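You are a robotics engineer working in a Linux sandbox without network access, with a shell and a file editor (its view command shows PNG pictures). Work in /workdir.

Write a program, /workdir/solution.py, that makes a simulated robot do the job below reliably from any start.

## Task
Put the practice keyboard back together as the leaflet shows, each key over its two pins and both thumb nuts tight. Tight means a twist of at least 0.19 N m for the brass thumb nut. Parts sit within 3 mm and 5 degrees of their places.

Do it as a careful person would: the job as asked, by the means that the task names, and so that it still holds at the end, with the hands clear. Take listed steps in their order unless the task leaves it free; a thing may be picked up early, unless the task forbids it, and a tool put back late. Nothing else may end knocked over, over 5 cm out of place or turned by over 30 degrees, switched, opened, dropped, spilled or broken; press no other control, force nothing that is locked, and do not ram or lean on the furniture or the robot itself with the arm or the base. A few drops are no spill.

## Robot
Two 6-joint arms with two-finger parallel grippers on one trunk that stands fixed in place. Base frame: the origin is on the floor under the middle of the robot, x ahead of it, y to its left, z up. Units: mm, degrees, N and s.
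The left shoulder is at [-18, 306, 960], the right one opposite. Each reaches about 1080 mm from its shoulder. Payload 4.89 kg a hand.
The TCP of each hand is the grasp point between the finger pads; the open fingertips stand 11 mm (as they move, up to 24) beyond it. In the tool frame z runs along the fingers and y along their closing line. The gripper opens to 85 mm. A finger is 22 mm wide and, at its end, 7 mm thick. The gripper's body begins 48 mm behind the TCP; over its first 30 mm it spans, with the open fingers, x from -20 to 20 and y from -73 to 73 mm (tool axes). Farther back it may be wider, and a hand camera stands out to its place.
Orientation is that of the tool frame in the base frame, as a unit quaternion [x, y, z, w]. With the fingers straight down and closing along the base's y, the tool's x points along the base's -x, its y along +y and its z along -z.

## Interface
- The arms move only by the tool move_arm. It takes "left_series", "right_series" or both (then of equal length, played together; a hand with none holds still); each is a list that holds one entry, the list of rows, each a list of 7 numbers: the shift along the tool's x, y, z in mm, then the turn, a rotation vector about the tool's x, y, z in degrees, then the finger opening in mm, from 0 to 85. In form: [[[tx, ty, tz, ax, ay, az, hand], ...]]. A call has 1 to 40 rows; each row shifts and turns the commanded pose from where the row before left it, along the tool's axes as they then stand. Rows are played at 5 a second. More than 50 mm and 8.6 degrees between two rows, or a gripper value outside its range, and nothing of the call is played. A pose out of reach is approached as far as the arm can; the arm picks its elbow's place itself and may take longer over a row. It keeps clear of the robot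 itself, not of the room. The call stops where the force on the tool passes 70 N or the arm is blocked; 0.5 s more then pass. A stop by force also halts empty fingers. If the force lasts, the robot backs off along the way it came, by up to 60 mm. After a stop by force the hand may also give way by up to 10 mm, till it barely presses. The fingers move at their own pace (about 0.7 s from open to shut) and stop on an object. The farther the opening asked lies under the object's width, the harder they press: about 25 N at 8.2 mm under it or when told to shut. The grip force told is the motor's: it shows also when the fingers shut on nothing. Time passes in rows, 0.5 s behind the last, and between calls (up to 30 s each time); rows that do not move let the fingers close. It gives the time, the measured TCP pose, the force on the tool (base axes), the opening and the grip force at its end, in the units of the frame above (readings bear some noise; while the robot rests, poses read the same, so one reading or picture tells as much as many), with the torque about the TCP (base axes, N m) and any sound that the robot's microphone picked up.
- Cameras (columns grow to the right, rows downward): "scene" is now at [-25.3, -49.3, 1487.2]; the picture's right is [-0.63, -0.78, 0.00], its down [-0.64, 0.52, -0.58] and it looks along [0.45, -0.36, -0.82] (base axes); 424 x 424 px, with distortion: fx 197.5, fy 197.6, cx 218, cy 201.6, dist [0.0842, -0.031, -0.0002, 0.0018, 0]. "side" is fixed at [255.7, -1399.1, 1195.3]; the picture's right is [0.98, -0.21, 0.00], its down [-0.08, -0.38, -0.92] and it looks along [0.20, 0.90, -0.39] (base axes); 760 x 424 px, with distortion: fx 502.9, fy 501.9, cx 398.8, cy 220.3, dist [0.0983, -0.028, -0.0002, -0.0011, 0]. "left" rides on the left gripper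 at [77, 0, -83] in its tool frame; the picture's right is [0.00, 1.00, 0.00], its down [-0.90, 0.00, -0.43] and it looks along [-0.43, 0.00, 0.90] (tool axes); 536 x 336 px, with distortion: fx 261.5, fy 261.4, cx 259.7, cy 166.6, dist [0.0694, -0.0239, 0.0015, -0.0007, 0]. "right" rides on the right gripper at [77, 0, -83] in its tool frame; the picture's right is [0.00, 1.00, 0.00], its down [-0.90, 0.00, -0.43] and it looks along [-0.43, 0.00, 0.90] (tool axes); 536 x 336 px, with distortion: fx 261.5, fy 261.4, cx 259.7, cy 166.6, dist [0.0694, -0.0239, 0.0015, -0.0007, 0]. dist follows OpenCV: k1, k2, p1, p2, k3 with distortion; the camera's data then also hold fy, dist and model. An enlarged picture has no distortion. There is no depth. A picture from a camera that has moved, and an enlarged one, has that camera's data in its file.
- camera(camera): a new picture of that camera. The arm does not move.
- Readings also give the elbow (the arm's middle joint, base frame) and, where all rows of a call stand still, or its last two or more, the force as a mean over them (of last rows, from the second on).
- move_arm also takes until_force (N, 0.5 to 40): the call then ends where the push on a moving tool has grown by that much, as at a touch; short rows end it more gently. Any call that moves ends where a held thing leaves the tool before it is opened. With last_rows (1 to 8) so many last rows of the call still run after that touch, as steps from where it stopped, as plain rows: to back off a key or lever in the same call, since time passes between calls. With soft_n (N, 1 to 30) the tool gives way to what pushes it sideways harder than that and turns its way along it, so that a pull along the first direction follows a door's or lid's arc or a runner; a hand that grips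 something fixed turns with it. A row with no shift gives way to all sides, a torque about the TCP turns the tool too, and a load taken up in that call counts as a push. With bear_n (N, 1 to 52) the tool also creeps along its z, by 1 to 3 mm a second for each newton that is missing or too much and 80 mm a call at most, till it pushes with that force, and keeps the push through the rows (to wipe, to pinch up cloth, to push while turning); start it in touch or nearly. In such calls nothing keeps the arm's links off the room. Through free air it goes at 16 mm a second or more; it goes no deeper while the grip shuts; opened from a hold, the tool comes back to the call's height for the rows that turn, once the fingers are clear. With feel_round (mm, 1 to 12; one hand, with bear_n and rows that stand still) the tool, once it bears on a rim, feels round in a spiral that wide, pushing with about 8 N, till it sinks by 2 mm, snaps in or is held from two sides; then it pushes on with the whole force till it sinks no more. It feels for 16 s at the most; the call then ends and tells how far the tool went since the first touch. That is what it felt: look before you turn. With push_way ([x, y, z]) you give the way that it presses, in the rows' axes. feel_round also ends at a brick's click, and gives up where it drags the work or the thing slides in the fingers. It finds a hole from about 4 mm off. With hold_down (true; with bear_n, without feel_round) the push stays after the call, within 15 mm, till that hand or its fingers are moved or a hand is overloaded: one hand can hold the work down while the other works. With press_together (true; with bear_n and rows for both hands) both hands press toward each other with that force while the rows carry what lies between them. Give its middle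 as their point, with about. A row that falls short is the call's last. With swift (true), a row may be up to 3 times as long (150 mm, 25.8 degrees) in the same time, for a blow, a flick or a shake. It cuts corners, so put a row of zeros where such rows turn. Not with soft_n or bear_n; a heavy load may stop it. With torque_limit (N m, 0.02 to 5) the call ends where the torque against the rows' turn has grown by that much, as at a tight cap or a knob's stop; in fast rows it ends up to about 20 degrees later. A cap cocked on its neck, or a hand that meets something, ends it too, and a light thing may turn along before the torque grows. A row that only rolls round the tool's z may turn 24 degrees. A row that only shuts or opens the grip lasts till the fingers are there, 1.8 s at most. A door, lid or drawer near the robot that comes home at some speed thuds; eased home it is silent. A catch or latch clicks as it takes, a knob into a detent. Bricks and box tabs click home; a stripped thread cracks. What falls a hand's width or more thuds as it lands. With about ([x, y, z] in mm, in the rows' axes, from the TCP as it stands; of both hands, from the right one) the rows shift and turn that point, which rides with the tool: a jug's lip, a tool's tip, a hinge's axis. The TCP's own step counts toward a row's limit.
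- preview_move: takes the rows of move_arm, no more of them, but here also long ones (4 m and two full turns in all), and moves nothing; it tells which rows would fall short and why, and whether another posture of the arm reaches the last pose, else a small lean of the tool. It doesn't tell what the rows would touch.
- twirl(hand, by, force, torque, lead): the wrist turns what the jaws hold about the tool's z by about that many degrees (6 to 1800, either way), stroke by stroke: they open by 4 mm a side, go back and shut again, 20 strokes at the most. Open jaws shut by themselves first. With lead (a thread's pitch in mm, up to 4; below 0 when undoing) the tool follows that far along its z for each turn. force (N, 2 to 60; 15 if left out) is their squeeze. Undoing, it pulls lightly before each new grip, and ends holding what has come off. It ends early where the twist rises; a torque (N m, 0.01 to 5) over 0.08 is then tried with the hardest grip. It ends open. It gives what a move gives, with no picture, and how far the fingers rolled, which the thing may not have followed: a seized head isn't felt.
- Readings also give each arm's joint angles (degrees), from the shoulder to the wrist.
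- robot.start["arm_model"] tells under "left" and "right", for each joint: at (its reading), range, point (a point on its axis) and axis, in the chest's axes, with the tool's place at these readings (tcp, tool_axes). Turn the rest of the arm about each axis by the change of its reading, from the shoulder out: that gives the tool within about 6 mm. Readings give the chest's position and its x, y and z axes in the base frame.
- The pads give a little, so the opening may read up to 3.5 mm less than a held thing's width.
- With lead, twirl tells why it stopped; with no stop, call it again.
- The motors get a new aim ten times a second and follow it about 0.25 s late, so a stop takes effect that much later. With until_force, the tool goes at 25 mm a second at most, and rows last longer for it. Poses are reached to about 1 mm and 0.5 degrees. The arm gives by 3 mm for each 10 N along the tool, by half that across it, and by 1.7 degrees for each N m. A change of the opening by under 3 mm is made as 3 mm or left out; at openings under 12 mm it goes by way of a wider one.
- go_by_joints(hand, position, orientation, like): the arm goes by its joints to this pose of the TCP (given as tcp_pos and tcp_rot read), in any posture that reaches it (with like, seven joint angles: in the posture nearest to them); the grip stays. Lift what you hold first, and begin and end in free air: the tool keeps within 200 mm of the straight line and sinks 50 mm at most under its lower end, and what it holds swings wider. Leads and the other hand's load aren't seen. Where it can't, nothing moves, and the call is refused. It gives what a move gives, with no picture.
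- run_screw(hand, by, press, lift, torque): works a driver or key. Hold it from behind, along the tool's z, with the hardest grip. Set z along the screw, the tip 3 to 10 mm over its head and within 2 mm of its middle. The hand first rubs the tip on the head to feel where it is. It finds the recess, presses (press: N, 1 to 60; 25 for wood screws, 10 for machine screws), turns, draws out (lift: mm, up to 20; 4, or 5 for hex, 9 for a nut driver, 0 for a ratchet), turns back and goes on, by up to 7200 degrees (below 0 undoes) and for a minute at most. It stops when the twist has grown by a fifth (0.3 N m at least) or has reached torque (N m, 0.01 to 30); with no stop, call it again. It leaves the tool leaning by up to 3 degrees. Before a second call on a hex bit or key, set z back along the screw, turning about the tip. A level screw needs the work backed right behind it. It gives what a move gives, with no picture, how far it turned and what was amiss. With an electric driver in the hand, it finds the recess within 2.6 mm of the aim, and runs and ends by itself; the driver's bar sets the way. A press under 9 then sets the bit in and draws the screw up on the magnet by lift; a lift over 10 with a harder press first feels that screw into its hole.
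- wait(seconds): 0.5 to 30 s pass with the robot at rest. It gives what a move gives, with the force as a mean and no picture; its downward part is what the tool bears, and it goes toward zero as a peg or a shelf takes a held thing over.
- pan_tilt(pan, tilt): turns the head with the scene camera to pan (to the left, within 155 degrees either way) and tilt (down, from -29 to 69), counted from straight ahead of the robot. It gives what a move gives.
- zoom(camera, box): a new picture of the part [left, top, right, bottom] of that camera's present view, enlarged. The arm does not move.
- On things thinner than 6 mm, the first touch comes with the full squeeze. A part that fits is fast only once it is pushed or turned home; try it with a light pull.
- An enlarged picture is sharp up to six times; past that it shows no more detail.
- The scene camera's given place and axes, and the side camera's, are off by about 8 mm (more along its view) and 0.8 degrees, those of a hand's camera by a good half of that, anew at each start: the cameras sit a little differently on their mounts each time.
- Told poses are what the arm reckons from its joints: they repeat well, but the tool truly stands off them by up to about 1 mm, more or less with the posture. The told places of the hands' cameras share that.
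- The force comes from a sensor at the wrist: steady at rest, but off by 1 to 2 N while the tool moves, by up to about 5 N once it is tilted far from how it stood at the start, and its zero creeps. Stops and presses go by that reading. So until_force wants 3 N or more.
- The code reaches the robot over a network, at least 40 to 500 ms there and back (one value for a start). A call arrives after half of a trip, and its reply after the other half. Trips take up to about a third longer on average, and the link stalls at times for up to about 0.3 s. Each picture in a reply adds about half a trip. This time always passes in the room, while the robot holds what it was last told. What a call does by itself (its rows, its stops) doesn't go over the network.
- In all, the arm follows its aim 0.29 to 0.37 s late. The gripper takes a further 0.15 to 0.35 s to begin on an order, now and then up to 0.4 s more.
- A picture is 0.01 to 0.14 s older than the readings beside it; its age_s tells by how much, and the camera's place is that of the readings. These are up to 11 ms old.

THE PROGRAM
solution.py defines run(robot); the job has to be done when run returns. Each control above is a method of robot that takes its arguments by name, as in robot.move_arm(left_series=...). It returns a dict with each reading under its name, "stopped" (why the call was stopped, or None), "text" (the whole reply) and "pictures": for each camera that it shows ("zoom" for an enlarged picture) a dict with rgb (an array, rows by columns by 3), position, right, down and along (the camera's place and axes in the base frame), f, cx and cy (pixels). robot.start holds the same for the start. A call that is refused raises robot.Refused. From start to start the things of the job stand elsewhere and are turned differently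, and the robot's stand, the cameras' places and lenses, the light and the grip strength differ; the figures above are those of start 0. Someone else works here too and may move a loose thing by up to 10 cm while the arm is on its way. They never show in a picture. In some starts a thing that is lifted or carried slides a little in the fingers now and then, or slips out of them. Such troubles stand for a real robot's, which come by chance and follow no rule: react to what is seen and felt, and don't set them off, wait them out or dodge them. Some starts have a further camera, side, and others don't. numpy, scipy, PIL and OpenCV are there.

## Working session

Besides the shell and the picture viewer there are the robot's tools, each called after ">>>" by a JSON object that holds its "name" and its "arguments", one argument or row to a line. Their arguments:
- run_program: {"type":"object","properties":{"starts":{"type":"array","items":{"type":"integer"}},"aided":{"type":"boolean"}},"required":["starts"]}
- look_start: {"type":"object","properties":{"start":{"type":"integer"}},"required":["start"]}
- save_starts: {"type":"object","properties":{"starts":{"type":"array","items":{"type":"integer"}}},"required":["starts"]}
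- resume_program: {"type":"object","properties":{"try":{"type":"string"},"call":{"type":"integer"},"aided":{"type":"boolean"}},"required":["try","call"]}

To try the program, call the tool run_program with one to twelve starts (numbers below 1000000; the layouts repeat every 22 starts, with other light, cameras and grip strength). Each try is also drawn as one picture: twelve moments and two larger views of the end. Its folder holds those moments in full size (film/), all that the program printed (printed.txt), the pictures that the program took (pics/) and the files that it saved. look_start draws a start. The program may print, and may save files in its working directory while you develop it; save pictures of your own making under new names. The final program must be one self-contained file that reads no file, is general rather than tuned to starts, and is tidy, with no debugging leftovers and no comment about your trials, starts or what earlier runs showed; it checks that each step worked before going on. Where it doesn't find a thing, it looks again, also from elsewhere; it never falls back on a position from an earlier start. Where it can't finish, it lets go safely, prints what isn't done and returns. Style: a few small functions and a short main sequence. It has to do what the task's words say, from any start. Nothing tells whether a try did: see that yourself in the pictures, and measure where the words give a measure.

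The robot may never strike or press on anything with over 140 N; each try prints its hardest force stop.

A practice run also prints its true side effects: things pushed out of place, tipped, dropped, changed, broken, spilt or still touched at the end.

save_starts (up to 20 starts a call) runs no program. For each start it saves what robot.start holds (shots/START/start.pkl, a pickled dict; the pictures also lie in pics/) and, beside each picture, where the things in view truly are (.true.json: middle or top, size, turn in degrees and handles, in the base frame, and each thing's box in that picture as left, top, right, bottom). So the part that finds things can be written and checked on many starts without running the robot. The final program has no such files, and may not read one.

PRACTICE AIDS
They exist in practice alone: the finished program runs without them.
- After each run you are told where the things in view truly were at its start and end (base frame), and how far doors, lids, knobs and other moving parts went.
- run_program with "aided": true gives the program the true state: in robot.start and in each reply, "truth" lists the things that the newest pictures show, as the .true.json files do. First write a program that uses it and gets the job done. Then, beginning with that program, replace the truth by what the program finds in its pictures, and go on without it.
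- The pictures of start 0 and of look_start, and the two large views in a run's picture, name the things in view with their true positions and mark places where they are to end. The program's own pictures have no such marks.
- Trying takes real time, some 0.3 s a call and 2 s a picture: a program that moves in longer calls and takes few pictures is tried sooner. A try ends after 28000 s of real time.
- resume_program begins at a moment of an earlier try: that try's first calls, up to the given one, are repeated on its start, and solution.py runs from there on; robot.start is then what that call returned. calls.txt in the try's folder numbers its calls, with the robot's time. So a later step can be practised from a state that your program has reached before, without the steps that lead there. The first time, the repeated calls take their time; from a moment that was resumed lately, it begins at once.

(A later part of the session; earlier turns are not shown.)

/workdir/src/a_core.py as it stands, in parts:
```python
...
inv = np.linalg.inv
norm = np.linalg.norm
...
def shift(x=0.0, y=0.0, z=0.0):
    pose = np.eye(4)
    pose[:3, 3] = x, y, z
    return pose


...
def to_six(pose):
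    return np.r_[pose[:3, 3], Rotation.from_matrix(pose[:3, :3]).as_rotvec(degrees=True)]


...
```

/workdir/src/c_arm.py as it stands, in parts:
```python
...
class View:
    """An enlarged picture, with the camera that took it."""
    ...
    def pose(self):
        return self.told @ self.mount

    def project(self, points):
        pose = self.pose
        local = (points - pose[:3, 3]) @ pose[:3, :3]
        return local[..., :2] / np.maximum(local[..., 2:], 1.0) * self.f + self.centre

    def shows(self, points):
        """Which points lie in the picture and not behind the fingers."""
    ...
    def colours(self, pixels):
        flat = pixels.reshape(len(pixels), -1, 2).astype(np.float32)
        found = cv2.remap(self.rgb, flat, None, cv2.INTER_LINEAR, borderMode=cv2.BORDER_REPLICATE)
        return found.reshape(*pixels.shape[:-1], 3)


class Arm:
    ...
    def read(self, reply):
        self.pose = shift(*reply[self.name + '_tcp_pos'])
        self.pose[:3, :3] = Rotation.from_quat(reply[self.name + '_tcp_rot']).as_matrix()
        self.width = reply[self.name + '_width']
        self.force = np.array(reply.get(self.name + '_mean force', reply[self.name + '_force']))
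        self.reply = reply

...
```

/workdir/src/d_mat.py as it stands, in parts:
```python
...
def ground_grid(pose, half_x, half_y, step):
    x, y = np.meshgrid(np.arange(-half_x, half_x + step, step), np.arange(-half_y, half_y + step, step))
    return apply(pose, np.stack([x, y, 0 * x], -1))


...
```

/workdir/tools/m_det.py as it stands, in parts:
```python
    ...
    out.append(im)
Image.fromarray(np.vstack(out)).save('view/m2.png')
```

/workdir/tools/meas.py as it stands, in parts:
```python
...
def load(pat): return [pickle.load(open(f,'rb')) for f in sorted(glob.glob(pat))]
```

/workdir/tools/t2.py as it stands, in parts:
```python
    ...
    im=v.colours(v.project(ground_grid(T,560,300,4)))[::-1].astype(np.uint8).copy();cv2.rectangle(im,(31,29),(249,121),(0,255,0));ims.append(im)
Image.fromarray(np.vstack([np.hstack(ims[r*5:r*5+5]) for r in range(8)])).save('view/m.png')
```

>>> {"name": "run_program", "arguments": {
  "starts": [11,12,13,14,15,16,17,18,19,20,21],
  "aided": true
}}

```text
start 11: the program ran to its end; ended at 101 s after 52 calls; force stops 0; side effects: none; picture: runs/009_start11/film.png
truly, at the start (base frame, mm): key frame middle [581.0, -107.0, 798.0], turned 123.0 degrees; red dot key middle [540.0, 192.0, 769.0], turned -90.0 degrees; black key middle [529.0, -280.0, 775.0], turned -90.0 degrees; orange dot key middle [730.0, 136.0, 769.0], turned -90.0 degrees; black key middle [516.0, -334.0, 775.0], turned 73.0 degrees; yellow dot key middle [540.0, 304.0, 769.0], turned -90.0 degrees; green dot key middle [540.0, 80.0, 769.0], turned -90.0 degrees; black key middle [529.0, -376.0, 775.0], turned -90.0 degrees; teal dot key middle [730.0, 192.0, 769.0], turned -90.0 degrees; black key middle [504.0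, -423.0, 775.0], turned 69.0 degrees; blue dot key middle [540.0, 248.0, 769.0], turned -90.0 degrees; black key middle [551.0, -519.0, 775.0], turned -81.0 degrees; purple dot key middle [847.0, 99.0, 767.0], turned 91.0 degrees; wide red dot key middle [540.0, 136.0, 769.0], turned -90.0 degrees; contact strip middle [650.0, -390.0, 764.0], turned -90.0 degrees; cheek block middle [730.0, 248.0, 776.0], turned -90.0 degrees
truly, at the end (base frame, mm): key frame middle [581.0, -107.0, 798.0], turned 123.0 degrees; red dot key middle [540.0, 192.0, 769.0], turned -90.0 degrees; black key middle [529.0, -280.0, 775.0], turned -90.0 degrees; orange dot key middle [730.0, 136.0, 769.0], turned -90.0 degrees; black key middle [516.0, -334.0, 775.0], turned 73.0 degrees; yellow dot key middle [540.0, 304.0, 769.0], turned -90.0 degrees; green dot key middle [540.0, 80.0, 769.0], turned -90.0 degrees; black key middle [529.0, -376.0, 775.0], turned -90.0 degrees; teal dot key middle [730.0, 192.0, 769.0], turned -90.0 degrees; black key middle [504.0, -423.0, 775.0], turned 69.0 degrees; blue dot key middle [540.0, 248.0, 769.0], turned -90.0 degrees; black key middle [551.0, -519.0, 775.0], turned -81.0 degrees; purple dot key middle [847.0, 99.0, 767.0], turned 91.0 degrees; wide red dot key middle [540.0, 136.0, 769.0], turned -90.0 degrees; contact strip middle [650.0, -390.0, 764.0], turned -90.0 degrees; cheek block middle [730.0, 248.0, 776.0], turned -90.0 degrees

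start 12: the program ran to its end; ended at 111 s after 52 calls; force stops 0; side effects: none; picture: runs/009_start12/film.png
truly, at the start (base frame, mm): key frame middle [656.0, -133.0, 798.0], turned -129.0 degrees; red dot key middle [458.0, 23.0, 769.0], turned -45.0 degrees; black key middle [806.0, -268.0, 775.0], turned -51.0 degrees; orange dot key middle [632.0, 117.0, 769.0], turned -45.0 degrees; black key middle [836.0, -335.0, 775.0], turned 149.0 degrees; yellow dot key middle [379.0, 102.0, 769.0], turned -45.0 degrees; green dot key middle [537.0, -57.0, 769.0], turned -45.0 degrees; black key middle [852.0, -387.0, 775.0], turned -45.0 degrees; teal dot key middle [593.0, 157.0, 769.0], turned -45.0 degrees; black key middle [886.0, -421.0, 775.0], turned -45.0 degrees; blue dot key middle [419.0, 62.0, 769.0], turned -45.0 degrees; black key middle [905.0, -518.0, 775.0], turned 95.0 degrees; purple dot key middle [717.0, 151.0, 769.0], turned -44.0 degrees; wide red dot key middle [498.0, -17.0, 769.0], turned -45.0 degrees; contact strip middle [957.0, -182.0, 764.0], turned -88.0 degrees; cheek block middle [549.0, 235.0, 776.0], turned -59.0 degrees
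truly, at the end (base frame, mm): key frame middle [656.0, -133.0, 798.0], turned -129.0 degrees; red dot key middle [458.0, 23.0, 769.0], turned -45.0 degrees; black key middle [806.0, -268.0, 775.0], turned -51.0 degrees; orange dot key middle [632.0, 117.0, 769.0], turned -45.0 degrees; black key middle [836.0, -335.0, 775.0], turned 149.0 degrees; yellow dot key middle [379.0, 102.0, 769.0], turned -45.0 degrees; green dot key middle [537.0, -57.0, 769.0], turned -45.0 degrees; black key middle [852.0, -387.0, 775.0], turned -45.0 degrees; teal dot key middle [593.0, 157.0, 769.0], turned -45.0 degrees; black key middle [886.0, -421.0, 775.0], turned -45.0 degrees; blue dot key middle [419.0, 62.0, 769.0], turned -45.0 degrees; black key middle [905.0, -518.0, 775.0], turned 95.0 degrees; purple dot key middle [717.0, 151.0, 769.0], turned -44.0 degrees; wide red dot key middle [498.0, -17.0, 769.0], turned -45.0 degrees; contact strip middle [957.0, -182.0, 764.0], turned -88.0 degrees; cheek block middle [549.0, 235.0, 776.0], turned -59.0 degrees

start 13: the program ran to its end; ended at 84 s after 52 calls; force stops 0; side effects: none; picture: runs/009_start13/film.png
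truly, at the start (base frame, mm): key frame middle [689.0, -119.0, 798.0], turned -134.0 degrees; red dot key middle [423.0, 129.0, 769.0], turned -45.0 degrees; black key middle [749.0, -213.0, 775.0], turned -45.0 degrees; orange dot key middle [597.0, 223.0, 769.0], turned -45.0 degrees; black key middle [802.0, -229.0, 775.0], turned 157.0 degrees; yellow dot key middle [344.0, 208.0, 769.0], turned -45.0 degrees; green dot key middle [524.0, -25.0, 769.0], turned -71.0 degrees; black key middle [817.0, -281.0, 775.0], turned -45.0 degrees; teal dot key middle [557.0, 263.0, 769.0], turned -45.0 degrees; black key middle [850.0, -315.0, 775.0], turned -45.0 degrees; blue dot key middle [383.0, 168.0, 769.0], turned -45.0 degrees; black key middle [884.0, -349.0, 775.0], turned -45.0 degrees; purple dot key middle [636.0, 184.0, 769.0], turned -45.0 degrees; wide red dot key middle [489.0, 74.0, 769.0], turned 134.0 degrees; contact strip middle [748.0, -341.0, 761.0], turned 135.0 degrees; cheek block middle [631.0, 373.0, 767.0], turned -133.0 degrees
truly, at the end (base frame, mm): key frame middle [689.0, -119.0, 798.0], turned -134.0 degrees; red dot key middle [423.0, 129.0, 769.0], turned -45.0 degrees; black key middle [749.0, -213.0, 775.0], turned -45.0 degrees; orange dot key middle [597.0, 223.0, 769.0], turned -45.0 degrees; black key middle [802.0, -229.0, 775.0], turned 157.0 degrees; yellow dot key middle [344.0, 208.0, 769.0], turned -45.0 degrees; green dot key middle [524.0, -25.0, 769.0], turned -71.0 degrees; black key middle [817.0, -281.0, 775.0], turned -45.0 degrees; teal dot key middle [557.0, 263.0, 769.0], turned -45.0 degrees; black key middle [850.0, -315.0, 775.0], turned -45.0 degrees; blue dot key middle [383.0, 168.0, 769.0],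 turned -45.0 degrees; black key middle [884.0, -349.0, 775.0], turned -45.0 degrees; purple dot key middle [636.0, 184.0, 769.0], turned -45.0 degrees; wide red dot key middle [489.0, 74.0, 769.0], turned 134.0 degrees; contact strip middle [748.0, -341.0, 761.0], turned 135.0 degrees; cheek block middle [631.0, 373.0, 767.0], turned -133.0 degrees

start 14: the program ran to its end; ended at 91 s after 52 calls; force stops 0; side effects: none; picture: runs/009_start14/film.png
truly, at the start (base frame, mm): key frame middle [662.0, -11.0, 798.0], turned 35.0 degrees; red dot key middle [423.0, 129.0, 769.0], turned -45.0 degrees; black key middle [706.0, -151.0, 775.0], turned 139.0 degrees; orange dot key middle [597.0, 223.0, 769.0], turned -45.0 degrees; black key middle [780.0, -229.0, 775.0], turned 92.0 degrees; yellow dot key middle [288.0, 233.0, 761.0], turned -168.0 degrees; green dot key middle [502.0, 49.0, 769.0], turned -45.0 degrees; black key middle [817.0, -281.0, 775.0], turned -45.0 degrees; teal dot key middle [557.0, 263.0, 769.0], turned -45.0 degrees; black key middle [850.0, -315.0, 775.0], turned -45.0 degrees; blue dot key middle [383.0, 168.0, 769.0], turned -45.0 degrees; black key middle [884.0, -349.0, 775.0], turned -45.0 degrees; purple dot key middle [636.0, 184.0, 769.0], turned -45.0 degrees; wide red dot key middle [462.0, 89.0, 769.0], turned -45.0 degrees; contact strip middle [974.0, -279.0, 764.0], turned 124.0 degrees; cheek block middle [518.0, 303.0, 776.0], turned -45.0 degrees
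truly, at the end (base frame, mm): key frame middle [662.0, -11.0, 798.0], turned 35.0 degrees; red dot key middle [423.0, 129.0, 769.0], turned -45.0 degrees; black key middle [706.0, -151.0, 775.0], turned 139.0 degrees; orange dot key middle [597.0, 223.0, 769.0], turned -45.0 degrees; black key middle [780.0, -229.0, 775.0], turned 92.0 degrees; yellow dot key middle [288.0, 233.0, 761.0], turned -168.0 degrees; green dot key middle [502.0, 49.0, 769.0], turned -45.0 degrees; black key middle [817.0, -281.0, 775.0], turned -45.0 degrees; teal dot key middle [557.0, 263.0, 769.0], turned -45.0 degrees; black key middle [850.0, -315.0, 775.0], turned -45.0 degrees; blue dot key middle [383.0, 168.0, 769.0], turned -45.0 degrees; black key middle [884.0, -349.0, 775.0], turned -45.0 degrees; purple dot key middle [636.0, 184.0, 769.0], turned -45.0 degrees; wide red dot key middle [462.0, 89.0, 769.0], turned -45.0 degrees; contact strip middle [974.0, -279.0, 764.0], turned 124.0 degrees; cheek block middle [518.0, 303.0, 776.0], turned -45.0 degrees

start 15: the program ran to its end; ended at 85 s after 52 calls; force stops 0; side effects: none; picture: runs/009_start15/film.png
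truly, at the start (base frame, mm): key frame middle [676.0, 11.0, 798.0], turned 142.0 degrees; red dot key middle [423.0, 199.0, 769.0], turned -45.0 degrees; black key middle [749.0, -142.0, 775.0], turned -45.0 degrees; orange dot key middle [597.0, 294.0, 769.0], turned -45.0 degrees; black key middle [773.0, -171.0, 775.0], turned 129.0 degrees; yellow dot key middle [325.0, 262.0, 769.0], turned 131.0 degrees; green dot key middle [527.0, -29.0, 769.0], turned -136.0 degrees; black key middle [817.0, -210.0, 775.0], turned -45.0 degrees; teal dot key middle [557.0, 334.0, 769.0], turned -45.0 degrees; black key middle [850.0, -244.0, 775.0], turned -45.0 degrees; blue dot key middle [383.0, 239.0, 769.0], turned -45.0 degrees; black key middle [893.0, -320.0, 775.0], turned 162.0 degrees; purple dot key middle [636.0, 255.0, 769.0], turned -45.0 degrees; wide red dot key middle [462.0, 160.0, 769.0], turned -45.0 degrees; contact strip middle [912.0, -134.0, 764.0], turned -45.0 degrees; cheek block middle [571.0, 433.0, 776.0], turned 146.0 degrees
truly, at the end (base frame, mm): key frame middle [676.0, 11.0, 798.0], turned 142.0 degrees; red dot key middle [423.0, 199.0, 769.0], turned -45.0 degrees; black key middle [749.0, -142.0, 775.0], turned -45.0 degrees; orange dot key middle [597.0, 294.0, 769.0], turned -45.0 degrees; black key middle [773.0, -171.0, 775.0], turned 129.0 degrees; yellow dot key middle [325.0, 262.0, 769.0], turned 131.0 degrees; green dot key middle [527.0, -29.0, 769.0], turned -136.0 degrees; black key middle [817.0, -210.0, 775.0], turned -45.0 degrees; teal dot key middle [557.0, 334.0, 769.0], turned -45.0 degrees; black key middle [850.0, -244.0, 775.0], turned -45.0 degrees; blue dot key middle [383.0, 239.0, 769.0], turned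 -45.0 degrees; black key middle [893.0, -320.0, 775.0], turned 162.0 degrees; purple dot key middle [636.0, 255.0, 769.0], turned -45.0 degrees; wide red dot key middle [462.0, 160.0, 769.0], turned -45.0 degrees; contact strip middle [912.0, -134.0, 764.0], turned -45.0 degrees; cheek block middle [571.0, 433.0, 776.0], turned 146.0 degrees

start 16: the program ran to its end; ended at 99 s after 52 calls; force stops 0; side effects: none; picture: runs/009_start16/film.png
truly, at the start (base frame, mm): key frame middle [661.0, -121.0, 798.0], turned -78.0 degrees; red dot key middle [423.0, 58.0, 769.0], turned -45.0 degrees; black key middle [749.0, -284.0, 775.0], turned -45.0 degrees; orange dot key middle [597.0, 153.0, 769.0], turned -45.0 degrees; black key middle [783.0, -318.0, 775.0], turned -45.0 degrees; yellow dot key middle [344.0, 137.0, 769.0], turned -45.0 degrees; green dot key middle [481.0, -31.0, 769.0], turned -45.0 degrees; black key middle [817.0, -352.0, 775.0], turned -45.0 degrees; teal dot key middle [620.0, 260.0, 769.0], turned 147.0 degrees; black key middle [850.0, -386.0, 775.0], turned -45.0 degrees; blue dot key middle [295.0, 166.0, 760.0], turned -47.0 degrees; black key middle [884.0, -420.0, 775.0], turned -45.0 degrees; purple dot key middle [636.0, 113.0, 769.0], turned -45.0 degrees; wide red dot key middle [462.0, 18.0, 769.0], turned -45.0 degrees; contact strip middle [901.0, -287.0, 764.0], turned 140.0 degrees; cheek block middle [518.0, 232.0, 776.0], turned -45.0 degrees
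truly, at the end (base frame, mm): key frame middle [661.0, -121.0, 798.0], turned -78.0 degrees; red dot key middle [423.0, 58.0, 769.0], turned -45.0 degrees; black key middle [749.0, -284.0, 775.0], turned -45.0 degrees; orange dot key middle [597.0, 153.0, 769.0], turned -45.0 degrees; black key middle [783.0, -318.0, 775.0], turned -45.0 degrees; yellow dot key middle [344.0, 137.0, 769.0], turned -45.0 degrees; green dot key middle [481.0, -31.0, 769.0], turned -45.0 degrees; black key middle [817.0, -352.0, 775.0], turned -45.0 degrees; teal dot key middle [620.0, 260.0, 769.0], turned 147.0 degrees; black key middle [850.0, -386.0, 775.0], turned -45.0 degrees; blue dot key middle [295.0, 166.0, 760.0], turned -47.0 degrees; black key middle [884.0, -420.0, 775.0], turned -45.0 degrees; purple dot key middle [636.0, 113.0, 769.0], turned -45.0 degrees; wide red dot key middle [462.0, 18.0, 769.0], turned -45.0 degrees; contact strip middle [901.0, -287.0, 764.0], turned 140.0 degrees; cheek block middle [518.0, 232.0, 776.0], turned -45.0 degrees

start 17: the program ran to its end; ended at 71 s after 42 calls; force stops 0; side effects: none; picture: runs/009_start17/film.png
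truly, at the start (base frame, mm): key frame middle [433.0, -550.0, 798.0], turned -90.0 degrees; red dot key middle [340.0, -258.0, 769.0], turned -90.0 degrees; black key middle [309.0, -731.0, 775.0], turned 88.0 degrees; orange dot key middle [530.0, -314.0, 769.0], turned -90.0 degrees; black key middle [329.0, -778.0, 775.0], turned -90.0 degrees; yellow dot key middle [340.0, -146.0, 769.0], turned -90.0 degrees; green dot key middle [340.0, -370.0, 769.0], turned -90.0 degrees; black key middle [329.0, -826.0, 775.0], turned -90.0 degrees; teal dot key middle [530.0, -258.0, 769.0], turned -90.0 degrees; black key middle [329.0, -874.0, 775.0], turned -90.0 degrees; blue dot key middle [340.0, -202.0, 769.0], turned -90.0 degrees; black key middle [401.0, -1022.0, 756.0], turned 94.0 degrees; purple dot key middle [530.0, -370.0, 769.0], turned -90.0 degrees; wide red dot key middle [340.0, -314.0, 769.0], turned -90.0 degrees; contact strip middle [450.0, -840.0, 764.0], turned -90.0 degrees; cheek block middle [530.0, -202.0, 776.0], turned -90.0 degrees
truly, at the end (base frame, mm): key frame middle [433.0, -550.0, 798.0], turned -90.0 degrees; red dot key middle [340.0, -258.0, 769.0], turned -90.0 degrees; black key middle [309.0, -731.0, 775.0], turned 88.0 degrees; orange dot key middle [530.0, -314.0, 769.0], turned -90.0 degrees; black key middle [329.0, -778.0, 775.0], turned -90.0 degrees; yellow dot key middle [340.0, -146.0, 769.0], turned -90.0 degrees; green dot key middle [340.0, -370.0, 769.0], turned -90.0 degrees; black key middle [329.0, -826.0, 775.0], turned -90.0 degrees; teal dot key middle [530.0, -258.0, 769.0], turned -90.0 degrees; black key middle [329.0, -874.0, 775.0], turned -90.0 degrees; blue dot key middle [340.0, -202.0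, 769.0], turned -90.0 degrees; black key middle [401.0, -1022.0, 756.0], turned 94.0 degrees; purple dot key middle [530.0, -370.0, 769.0], turned -90.0 degrees; wide red dot key middle [340.0, -314.0, 769.0], turned -90.0 degrees; contact strip middle [450.0, -840.0, 764.0], turned -90.0 degrees; cheek block middle [530.0, -202.0, 776.0], turned -90.0 degrees

start 18: the program ran to its end; ended at 108 s after 52 calls; force stops 0; side effects: none; picture: runs/009_start18/film.png
truly, at the start (base frame, mm): key frame middle [660.0, -38.0, 798.0], turned 105.0 degrees; red dot key middle [423.0, 129.0, 769.0], turned -45.0 degrees; black key middle [749.0, -213.0, 775.0], turned -45.0 degrees; orange dot key middle [597.0, 223.0, 769.0], turned -45.0 degrees; black key middle [783.0, -247.0, 775.0], turned -45.0 degrees; yellow dot key middle [344.0, 208.0, 769.0], turned -45.0 degrees; green dot key middle [502.0, 49.0, 769.0], turned -45.0 degrees; black key middle [817.0, -281.0, 775.0], turned -45.0 degrees; teal dot key middle [557.0, 263.0, 769.0], turned -45.0 degrees; black key middle [850.0, -315.0, 775.0], turned -45.0 degrees; blue dot key middle [383.0, 168.0, 769.0], turned -45.0 degrees; black key middle [933.0, -351.0, 775.0], turned 57.0 degrees; purple dot key middle [636.0, 184.0, 769.0], turned -45.0 degrees; wide red dot key middle [462.0, 89.0, 769.0], turned -45.0 degrees; contact strip middle [912.0, -205.0, 764.0], turned -45.0 degrees; cheek block middle [518.0, 303.0, 776.0], turned -45.0 degrees
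truly, at the end (base frame, mm): key frame middle [660.0, -38.0, 798.0], turned 105.0 degrees; red dot key middle [423.0, 129.0, 769.0], turned -45.0 degrees; black key middle [749.0, -213.0, 775.0], turned -45.0 degrees; orange dot key middle [597.0, 223.0, 769.0], turned -45.0 degrees; black key middle [783.0, -247.0, 775.0], turned -45.0 degrees; yellow dot key middle [344.0, 208.0, 769.0], turned -45.0 degrees; green dot key middle [502.0, 49.0, 769.0], turned -45.0 degrees; black key middle [817.0, -281.0, 775.0], turned -45.0 degrees; teal dot key middle [557.0, 263.0, 769.0], turned -45.0 degrees; black key middle [850.0, -315.0, 775.0], turned -45.0 degrees; blue dot key middle [383.0, 168.0, 769.0], turned -45.0 degrees; black key middle [933.0, -351.0, 775.0], turned 57.0 degrees; purple dot key middle [636.0, 184.0, 769.0], turned -45.0 degrees; wide red dot key middle [462.0, 89.0, 769.0], turned -45.0 degrees; contact strip middle [912.0, -205.0, 764.0], turned -45.0 degrees; cheek block middle [518.0, 303.0, 776.0], turned -45.0 degrees

start 19: the program ran to its end; ended at 76 s after 42 calls; force stops 0; side effects: none; picture: runs/009_start19/film.png
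truly, at the start (base frame, mm): key frame middle [433.0, -600.0, 798.0], turned -90.0 degrees; red dot key middle [340.0, -308.0, 769.0], turned -90.0 degrees; black key middle [329.0, -780.0, 775.0], turned -90.0 degrees; orange dot key middle [663.0, -357.0, 766.0], turned -80.0 degrees; black key middle [329.0, -828.0, 775.0], turned -90.0 degrees; yellow dot key middle [340.0, -196.0, 769.0], turned -90.0 degrees; green dot key middle [332.0, -243.0, 769.0], turned -90.0 degrees; black key middle [350.0, -892.0, 775.0], turned -87.0 degrees; teal dot key middle [530.0, -308.0, 769.0], turned -90.0 degrees; black key middle [329.0, -924.0, 775.0], turned -90.0 degrees; blue dot key middle [278.0, -554.0, 769.0], turned -11.0 degrees; black key middle [379.0, -1002.0, 775.0], turned 162.0 degrees; purple dot key middle [530.0, -420.0, 769.0], turned -90.0 degrees; wide red dot key middle [340.0, -364.0, 769.0], turned -90.0 degrees; contact strip middle [450.0, -890.0, 764.0], turned -90.0 degrees; cheek block middle [530.0, -252.0, 776.0], turned -90.0 degrees
truly, at the end (base frame, mm): key frame middle [433.0, -600.0, 798.0], turned -90.0 degrees; red dot key middle [340.0, -308.0, 769.0], turned -90.0 degrees; black key middle [329.0, -780.0, 775.0], turned -90.0 degrees; orange dot key middle [663.0, -357.0, 766.0], turned -80.0 degrees; black key middle [329.0, -828.0, 775.0], turned -90.0 degrees; yellow dot key middle [340.0, -196.0, 769.0], turned -90.0 degrees; green dot key middle [332.0, -243.0, 769.0], turned -90.0 degrees; black key middle [350.0, -892.0, 775.0], turned -87.0 degrees; teal dot key middle [530.0, -308.0, 769.0], turned -90.0 degrees; black key middle [329.0, -924.0, 775.0], turned -90.0 degrees; blue dot key middle [278.0, -554.0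, 769.0], turned -11.0 degrees; black key middle [379.0, -1002.0, 775.0], turned 162.0 degrees; purple dot key middle [530.0, -420.0, 769.0], turned -90.0 degrees; wide red dot key middle [340.0, -364.0, 769.0], turned -90.0 degrees; contact strip middle [450.0, -890.0, 764.0], turned -90.0 degrees; cheek block middle [530.0, -252.0, 776.0], turned -90.0 degrees

start 20: the program ran to its end; ended at 86 s after 52 calls; force stops 0; side effects: none; picture: runs/009_start20/film.png
truly, at the start (base frame, mm): key frame middle [433.0, -100.0, 798.0], turned -90.0 degrees; red dot key middle [340.0, 192.0, 769.0], turned -90.0 degrees; black key middle [329.0, -280.0, 775.0], turned -90.0 degrees; orange dot key middle [530.0, 136.0, 769.0], turned -90.0 degrees; black key middle [329.0, -328.0, 775.0], turned -90.0 degrees; yellow dot key middle [340.0, 304.0, 769.0], turned -90.0 degrees; green dot key middle [289.0, 7.0, 769.0], turned 2.0 degrees; black key middle [335.0, -386.0, 775.0], turned 85.0 degrees; teal dot key middle [586.0, 358.0, 760.0], turned 92.0 degrees; black key middle [309.0, -435.0, 775.0], turned 80.0 degrees; blue dot key middle [340.0, 248.0, 769.0], turned -90.0 degrees; black key middle [329.0, -472.0, 775.0], turned -90.0 degrees; purple dot key middle [620.0, 89.0, 769.0], turned -87.0 degrees; wide red dot key middle [340.0, 136.0, 769.0], turned -90.0 degrees; contact strip middle [438.0, -347.0, 764.0], turned -76.0 degrees; cheek block middle [530.0, 248.0, 776.0], turned -90.0 degrees
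truly, at the end (base frame, mm): key frame middle [433.0, -100.0, 798.0], turned -90.0 degrees; red dot key middle [340.0, 192.0, 769.0], turned -90.0 degrees; black key middle [329.0, -280.0, 775.0], turned -90.0 degrees; orange dot key middle [530.0, 136.0, 769.0], turned -90.0 degrees; black key middle [329.0, -328.0, 775.0], turned -90.0 degrees; yellow dot key middle [340.0, 304.0, 769.0], turned -90.0 degrees; green dot key middle [289.0, 7.0, 769.0], turned 2.0 degrees; black key middle [335.0, -386.0, 775.0], turned 85.0 degrees; teal dot key middle [586.0, 358.0, 760.0], turned 92.0 degrees; black key middle [309.0, -435.0, 775.0], turned 80.0 degrees; blue dot key middle [340.0, 248.0, 769.0], turned -90.0 degrees; black key middle [329.0, -472.0, 775.0], turned -90.0 degrees; purple dot key middle [620.0, 89.0, 769.0], turned -87.0 degrees; wide red dot key middle [340.0, 136.0, 769.0], turned -90.0 degrees; contact strip middle [438.0, -347.0, 764.0], turned -76.0 degrees; cheek block middle [530.0, 248.0, 776.0], turned -90.0 degrees

start 21: the program ran to its end; ended at 73 s after 46 calls; force stops 0; side effects: none; picture: runs/009_start21/film.png
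truly, at the start (base frame, mm): key frame middle [677.0, -243.0, 798.0], turned -42.0 degrees; red dot key middle [458.0, -48.0, 769.0], turned -45.0 degrees; black key middle [885.0, -254.0, 775.0], turned -132.0 degrees; orange dot key middle [632.0, 47.0, 769.0], turned -45.0 degrees; black key middle [818.0, -424.0, 775.0], turned -45.0 degrees; yellow dot key middle [379.0, 31.0, 769.0], turned -45.0 degrees; green dot key middle [537.0, -127.0, 769.0], turned -45.0 degrees; black key middle [852.0, -458.0, 775.0], turned -45.0 degrees; teal dot key middle [704.0, 168.0, 766.0], turned -45.0 degrees; black key middle [886.0, -492.0, 775.0], turned -45.0 degrees; blue dot key middle [419.0, -8.0, 769.0], turned -45.0 degrees; black key middle [920.0, -526.0, 775.0], turned -45.0 degrees; purple dot key middle [672.0, 7.0, 769.0], turned -45.0 degrees; wide red dot key middle [498.0, -88.0, 769.0], turned -45.0 degrees; contact strip middle [948.0, -382.0, 764.0], turned -45.0 degrees; cheek block middle [637.0, 196.0, 775.0], turned 111.0 degrees
truly, at the end (base frame, mm): key frame middle [677.0, -243.0, 798.0], turned -42.0 degrees; red dot key middle [458.0, -48.0, 769.0], turned -45.0 degrees; black key middle [885.0, -254.0, 775.0], turned -132.0 degrees; orange dot key middle [632.0, 47.0, 769.0], turned -45.0 degrees; black key middle [818.0, -424.0, 775.0], turned -45.0 degrees; yellow dot key middle [379.0, 31.0, 769.0], turned -45.0 degrees; green dot key middle [537.0, -127.0, 769.0], turned -45.0 degrees; black key middle [852.0, -458.0, 775.0], turned -45.0 degrees; teal dot key middle [704.0, 168.0, 766.0], turned -45.0 degrees; black key middle [886.0, -492.0, 775.0], turned -45.0 degrees; blue dot key middle [419.0, -8.0, 769.0], turned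 -45.0 degrees; black key middle [920.0, -526.0, 775.0], turned -45.0 degrees; purple dot key middle [672.0, 7.0, 769.0], turned -45.0 degrees; wide red dot key middle [498.0, -88.0, 769.0], turned -45.0 degrees; contact strip middle [948.0, -382.0, 764.0], turned -45.0 degrees; cheek block middle [637.0, 196.0, 775.0], turned 111.0 degrees
```

```bash
cd /workdir; cat runs/00[89]_*/printed.txt; cat > tools/lib.py <<'E'
import pickle,glob,sys,time,os
from PIL import Image
for f in sorted(glob.glob('/workdir/src/[a-w]_*.py')): exec(compile(open(f).read(),f,'exec'))
np.set_printoptions(precision=2,suppress=True,linewidth=190)
def asview(d,mounts=None):
    v=View.__new__(View);v.__dict__.update(d);v.rgb=v.rgb.astype(np.float32)
    if mounts: v.mount=mounts[d['arm']]
    return v
def survey(i):
    d=pickle.load(open(glob.glob(f'/workdir/runs/00[89]_start{i}/survey.pkl')[0],'rb'))
    d['mounts']={'left':np.eye(4),'right':np.eye(4)}
    if os.path.exists(f'/workdir/cal/{i}.pkl'): d.update(pickle.load(open(f'/workdir/cal/{i}.pkl','rb')))
    d['views']=[asview(v,d['mounts']) for v in d['views']];return d
def topview(views,T,hx,hy,res):
    G=ground_grid(T,hx,hy,res);P=G.reshape(-1,3);best=np.full(len(P),1e9);out=np.zeros((len(P),3),np.uint8)
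    for v in views:
        c=norm(P-v.pose[:3,3],axis=1);ok=c<best;ok[ok]=v.shows(P[ok]);out[ok]=v.colours(v.project(G)).reshape(-1,3)[ok];best[ok]=c[ok]
    return out.reshape(G.shape)[::-1].copy()
def grid(ims,cols,f):
    ims=list(ims)+[ims[0]*0]*(-len(ims)%cols)
    Image.fromarray(np.vstack([np.hstack(ims[r:r+cols]) for r in range(0,len(ims),cols)]).astype(np.uint8)).save(f)
E
cat > tools/t3.py <<'E'
exec(open('tools/lib.py').read())
ims=[]
for i in range(22):
    d=survey(i);V=[v for v in d['views'] if v.tag=='survey']
    if i<6: print(i,[np.median([to_six(inv(v.before)@v.tool) for v in d['views'] if v.arm==a] or [0],0) for a in('right','left')])
    im=topview(V,d['mat']@shift(0,50,12),560,300,1.8);cv2.putText(im,str(i),(5,25),0,.8,(0,255,0),2);ims.append(im)
grid(ims[1:13],3,'view/m.png');grid(ims[13:],3,'view/m2.png')
E
python3 tools/t3.py
```

```text
0 [array([ 0.04,  0.07,  0.13, -0.02,  0.04,  0.12]), array([-1.1 , -0.42,  0.48,  0.11, -0.07, -0.  ])]
1 [array([ 0.11,  0.4 ,  0.16, -0.02,  0.04, -0.07]), array([-0.99, -0.23,  0.17,  0.04,  0.03, -0.06])]
2 [array([ 0.1 ,  0.3 ,  0.02, -0.05, -0.02,  0.01]), array([-1.1 , -0.29,  0.1 ,  0.06, -0.03,  0.  ])]
3 [array([ 0.06,  0.22, -0.01,  0.04, -0.08,  0.01]), array([-1.19, -0.26,  0.08, -0.06, -0.13, -0.04])]
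4 [array([ 0.19,  0.41,  0.16, -0.04,  0.04, -0.06]), array([-0.93, -0.27,  0.06,  0.04,  0.03, -0.07])]
5 [array([ 1.25,  0.18,  0.64,  0.1 , -0.07, -0.04]), array([-0.99, -0.27,  0.1 ,  0.07, -0.06, -0.01])]
```

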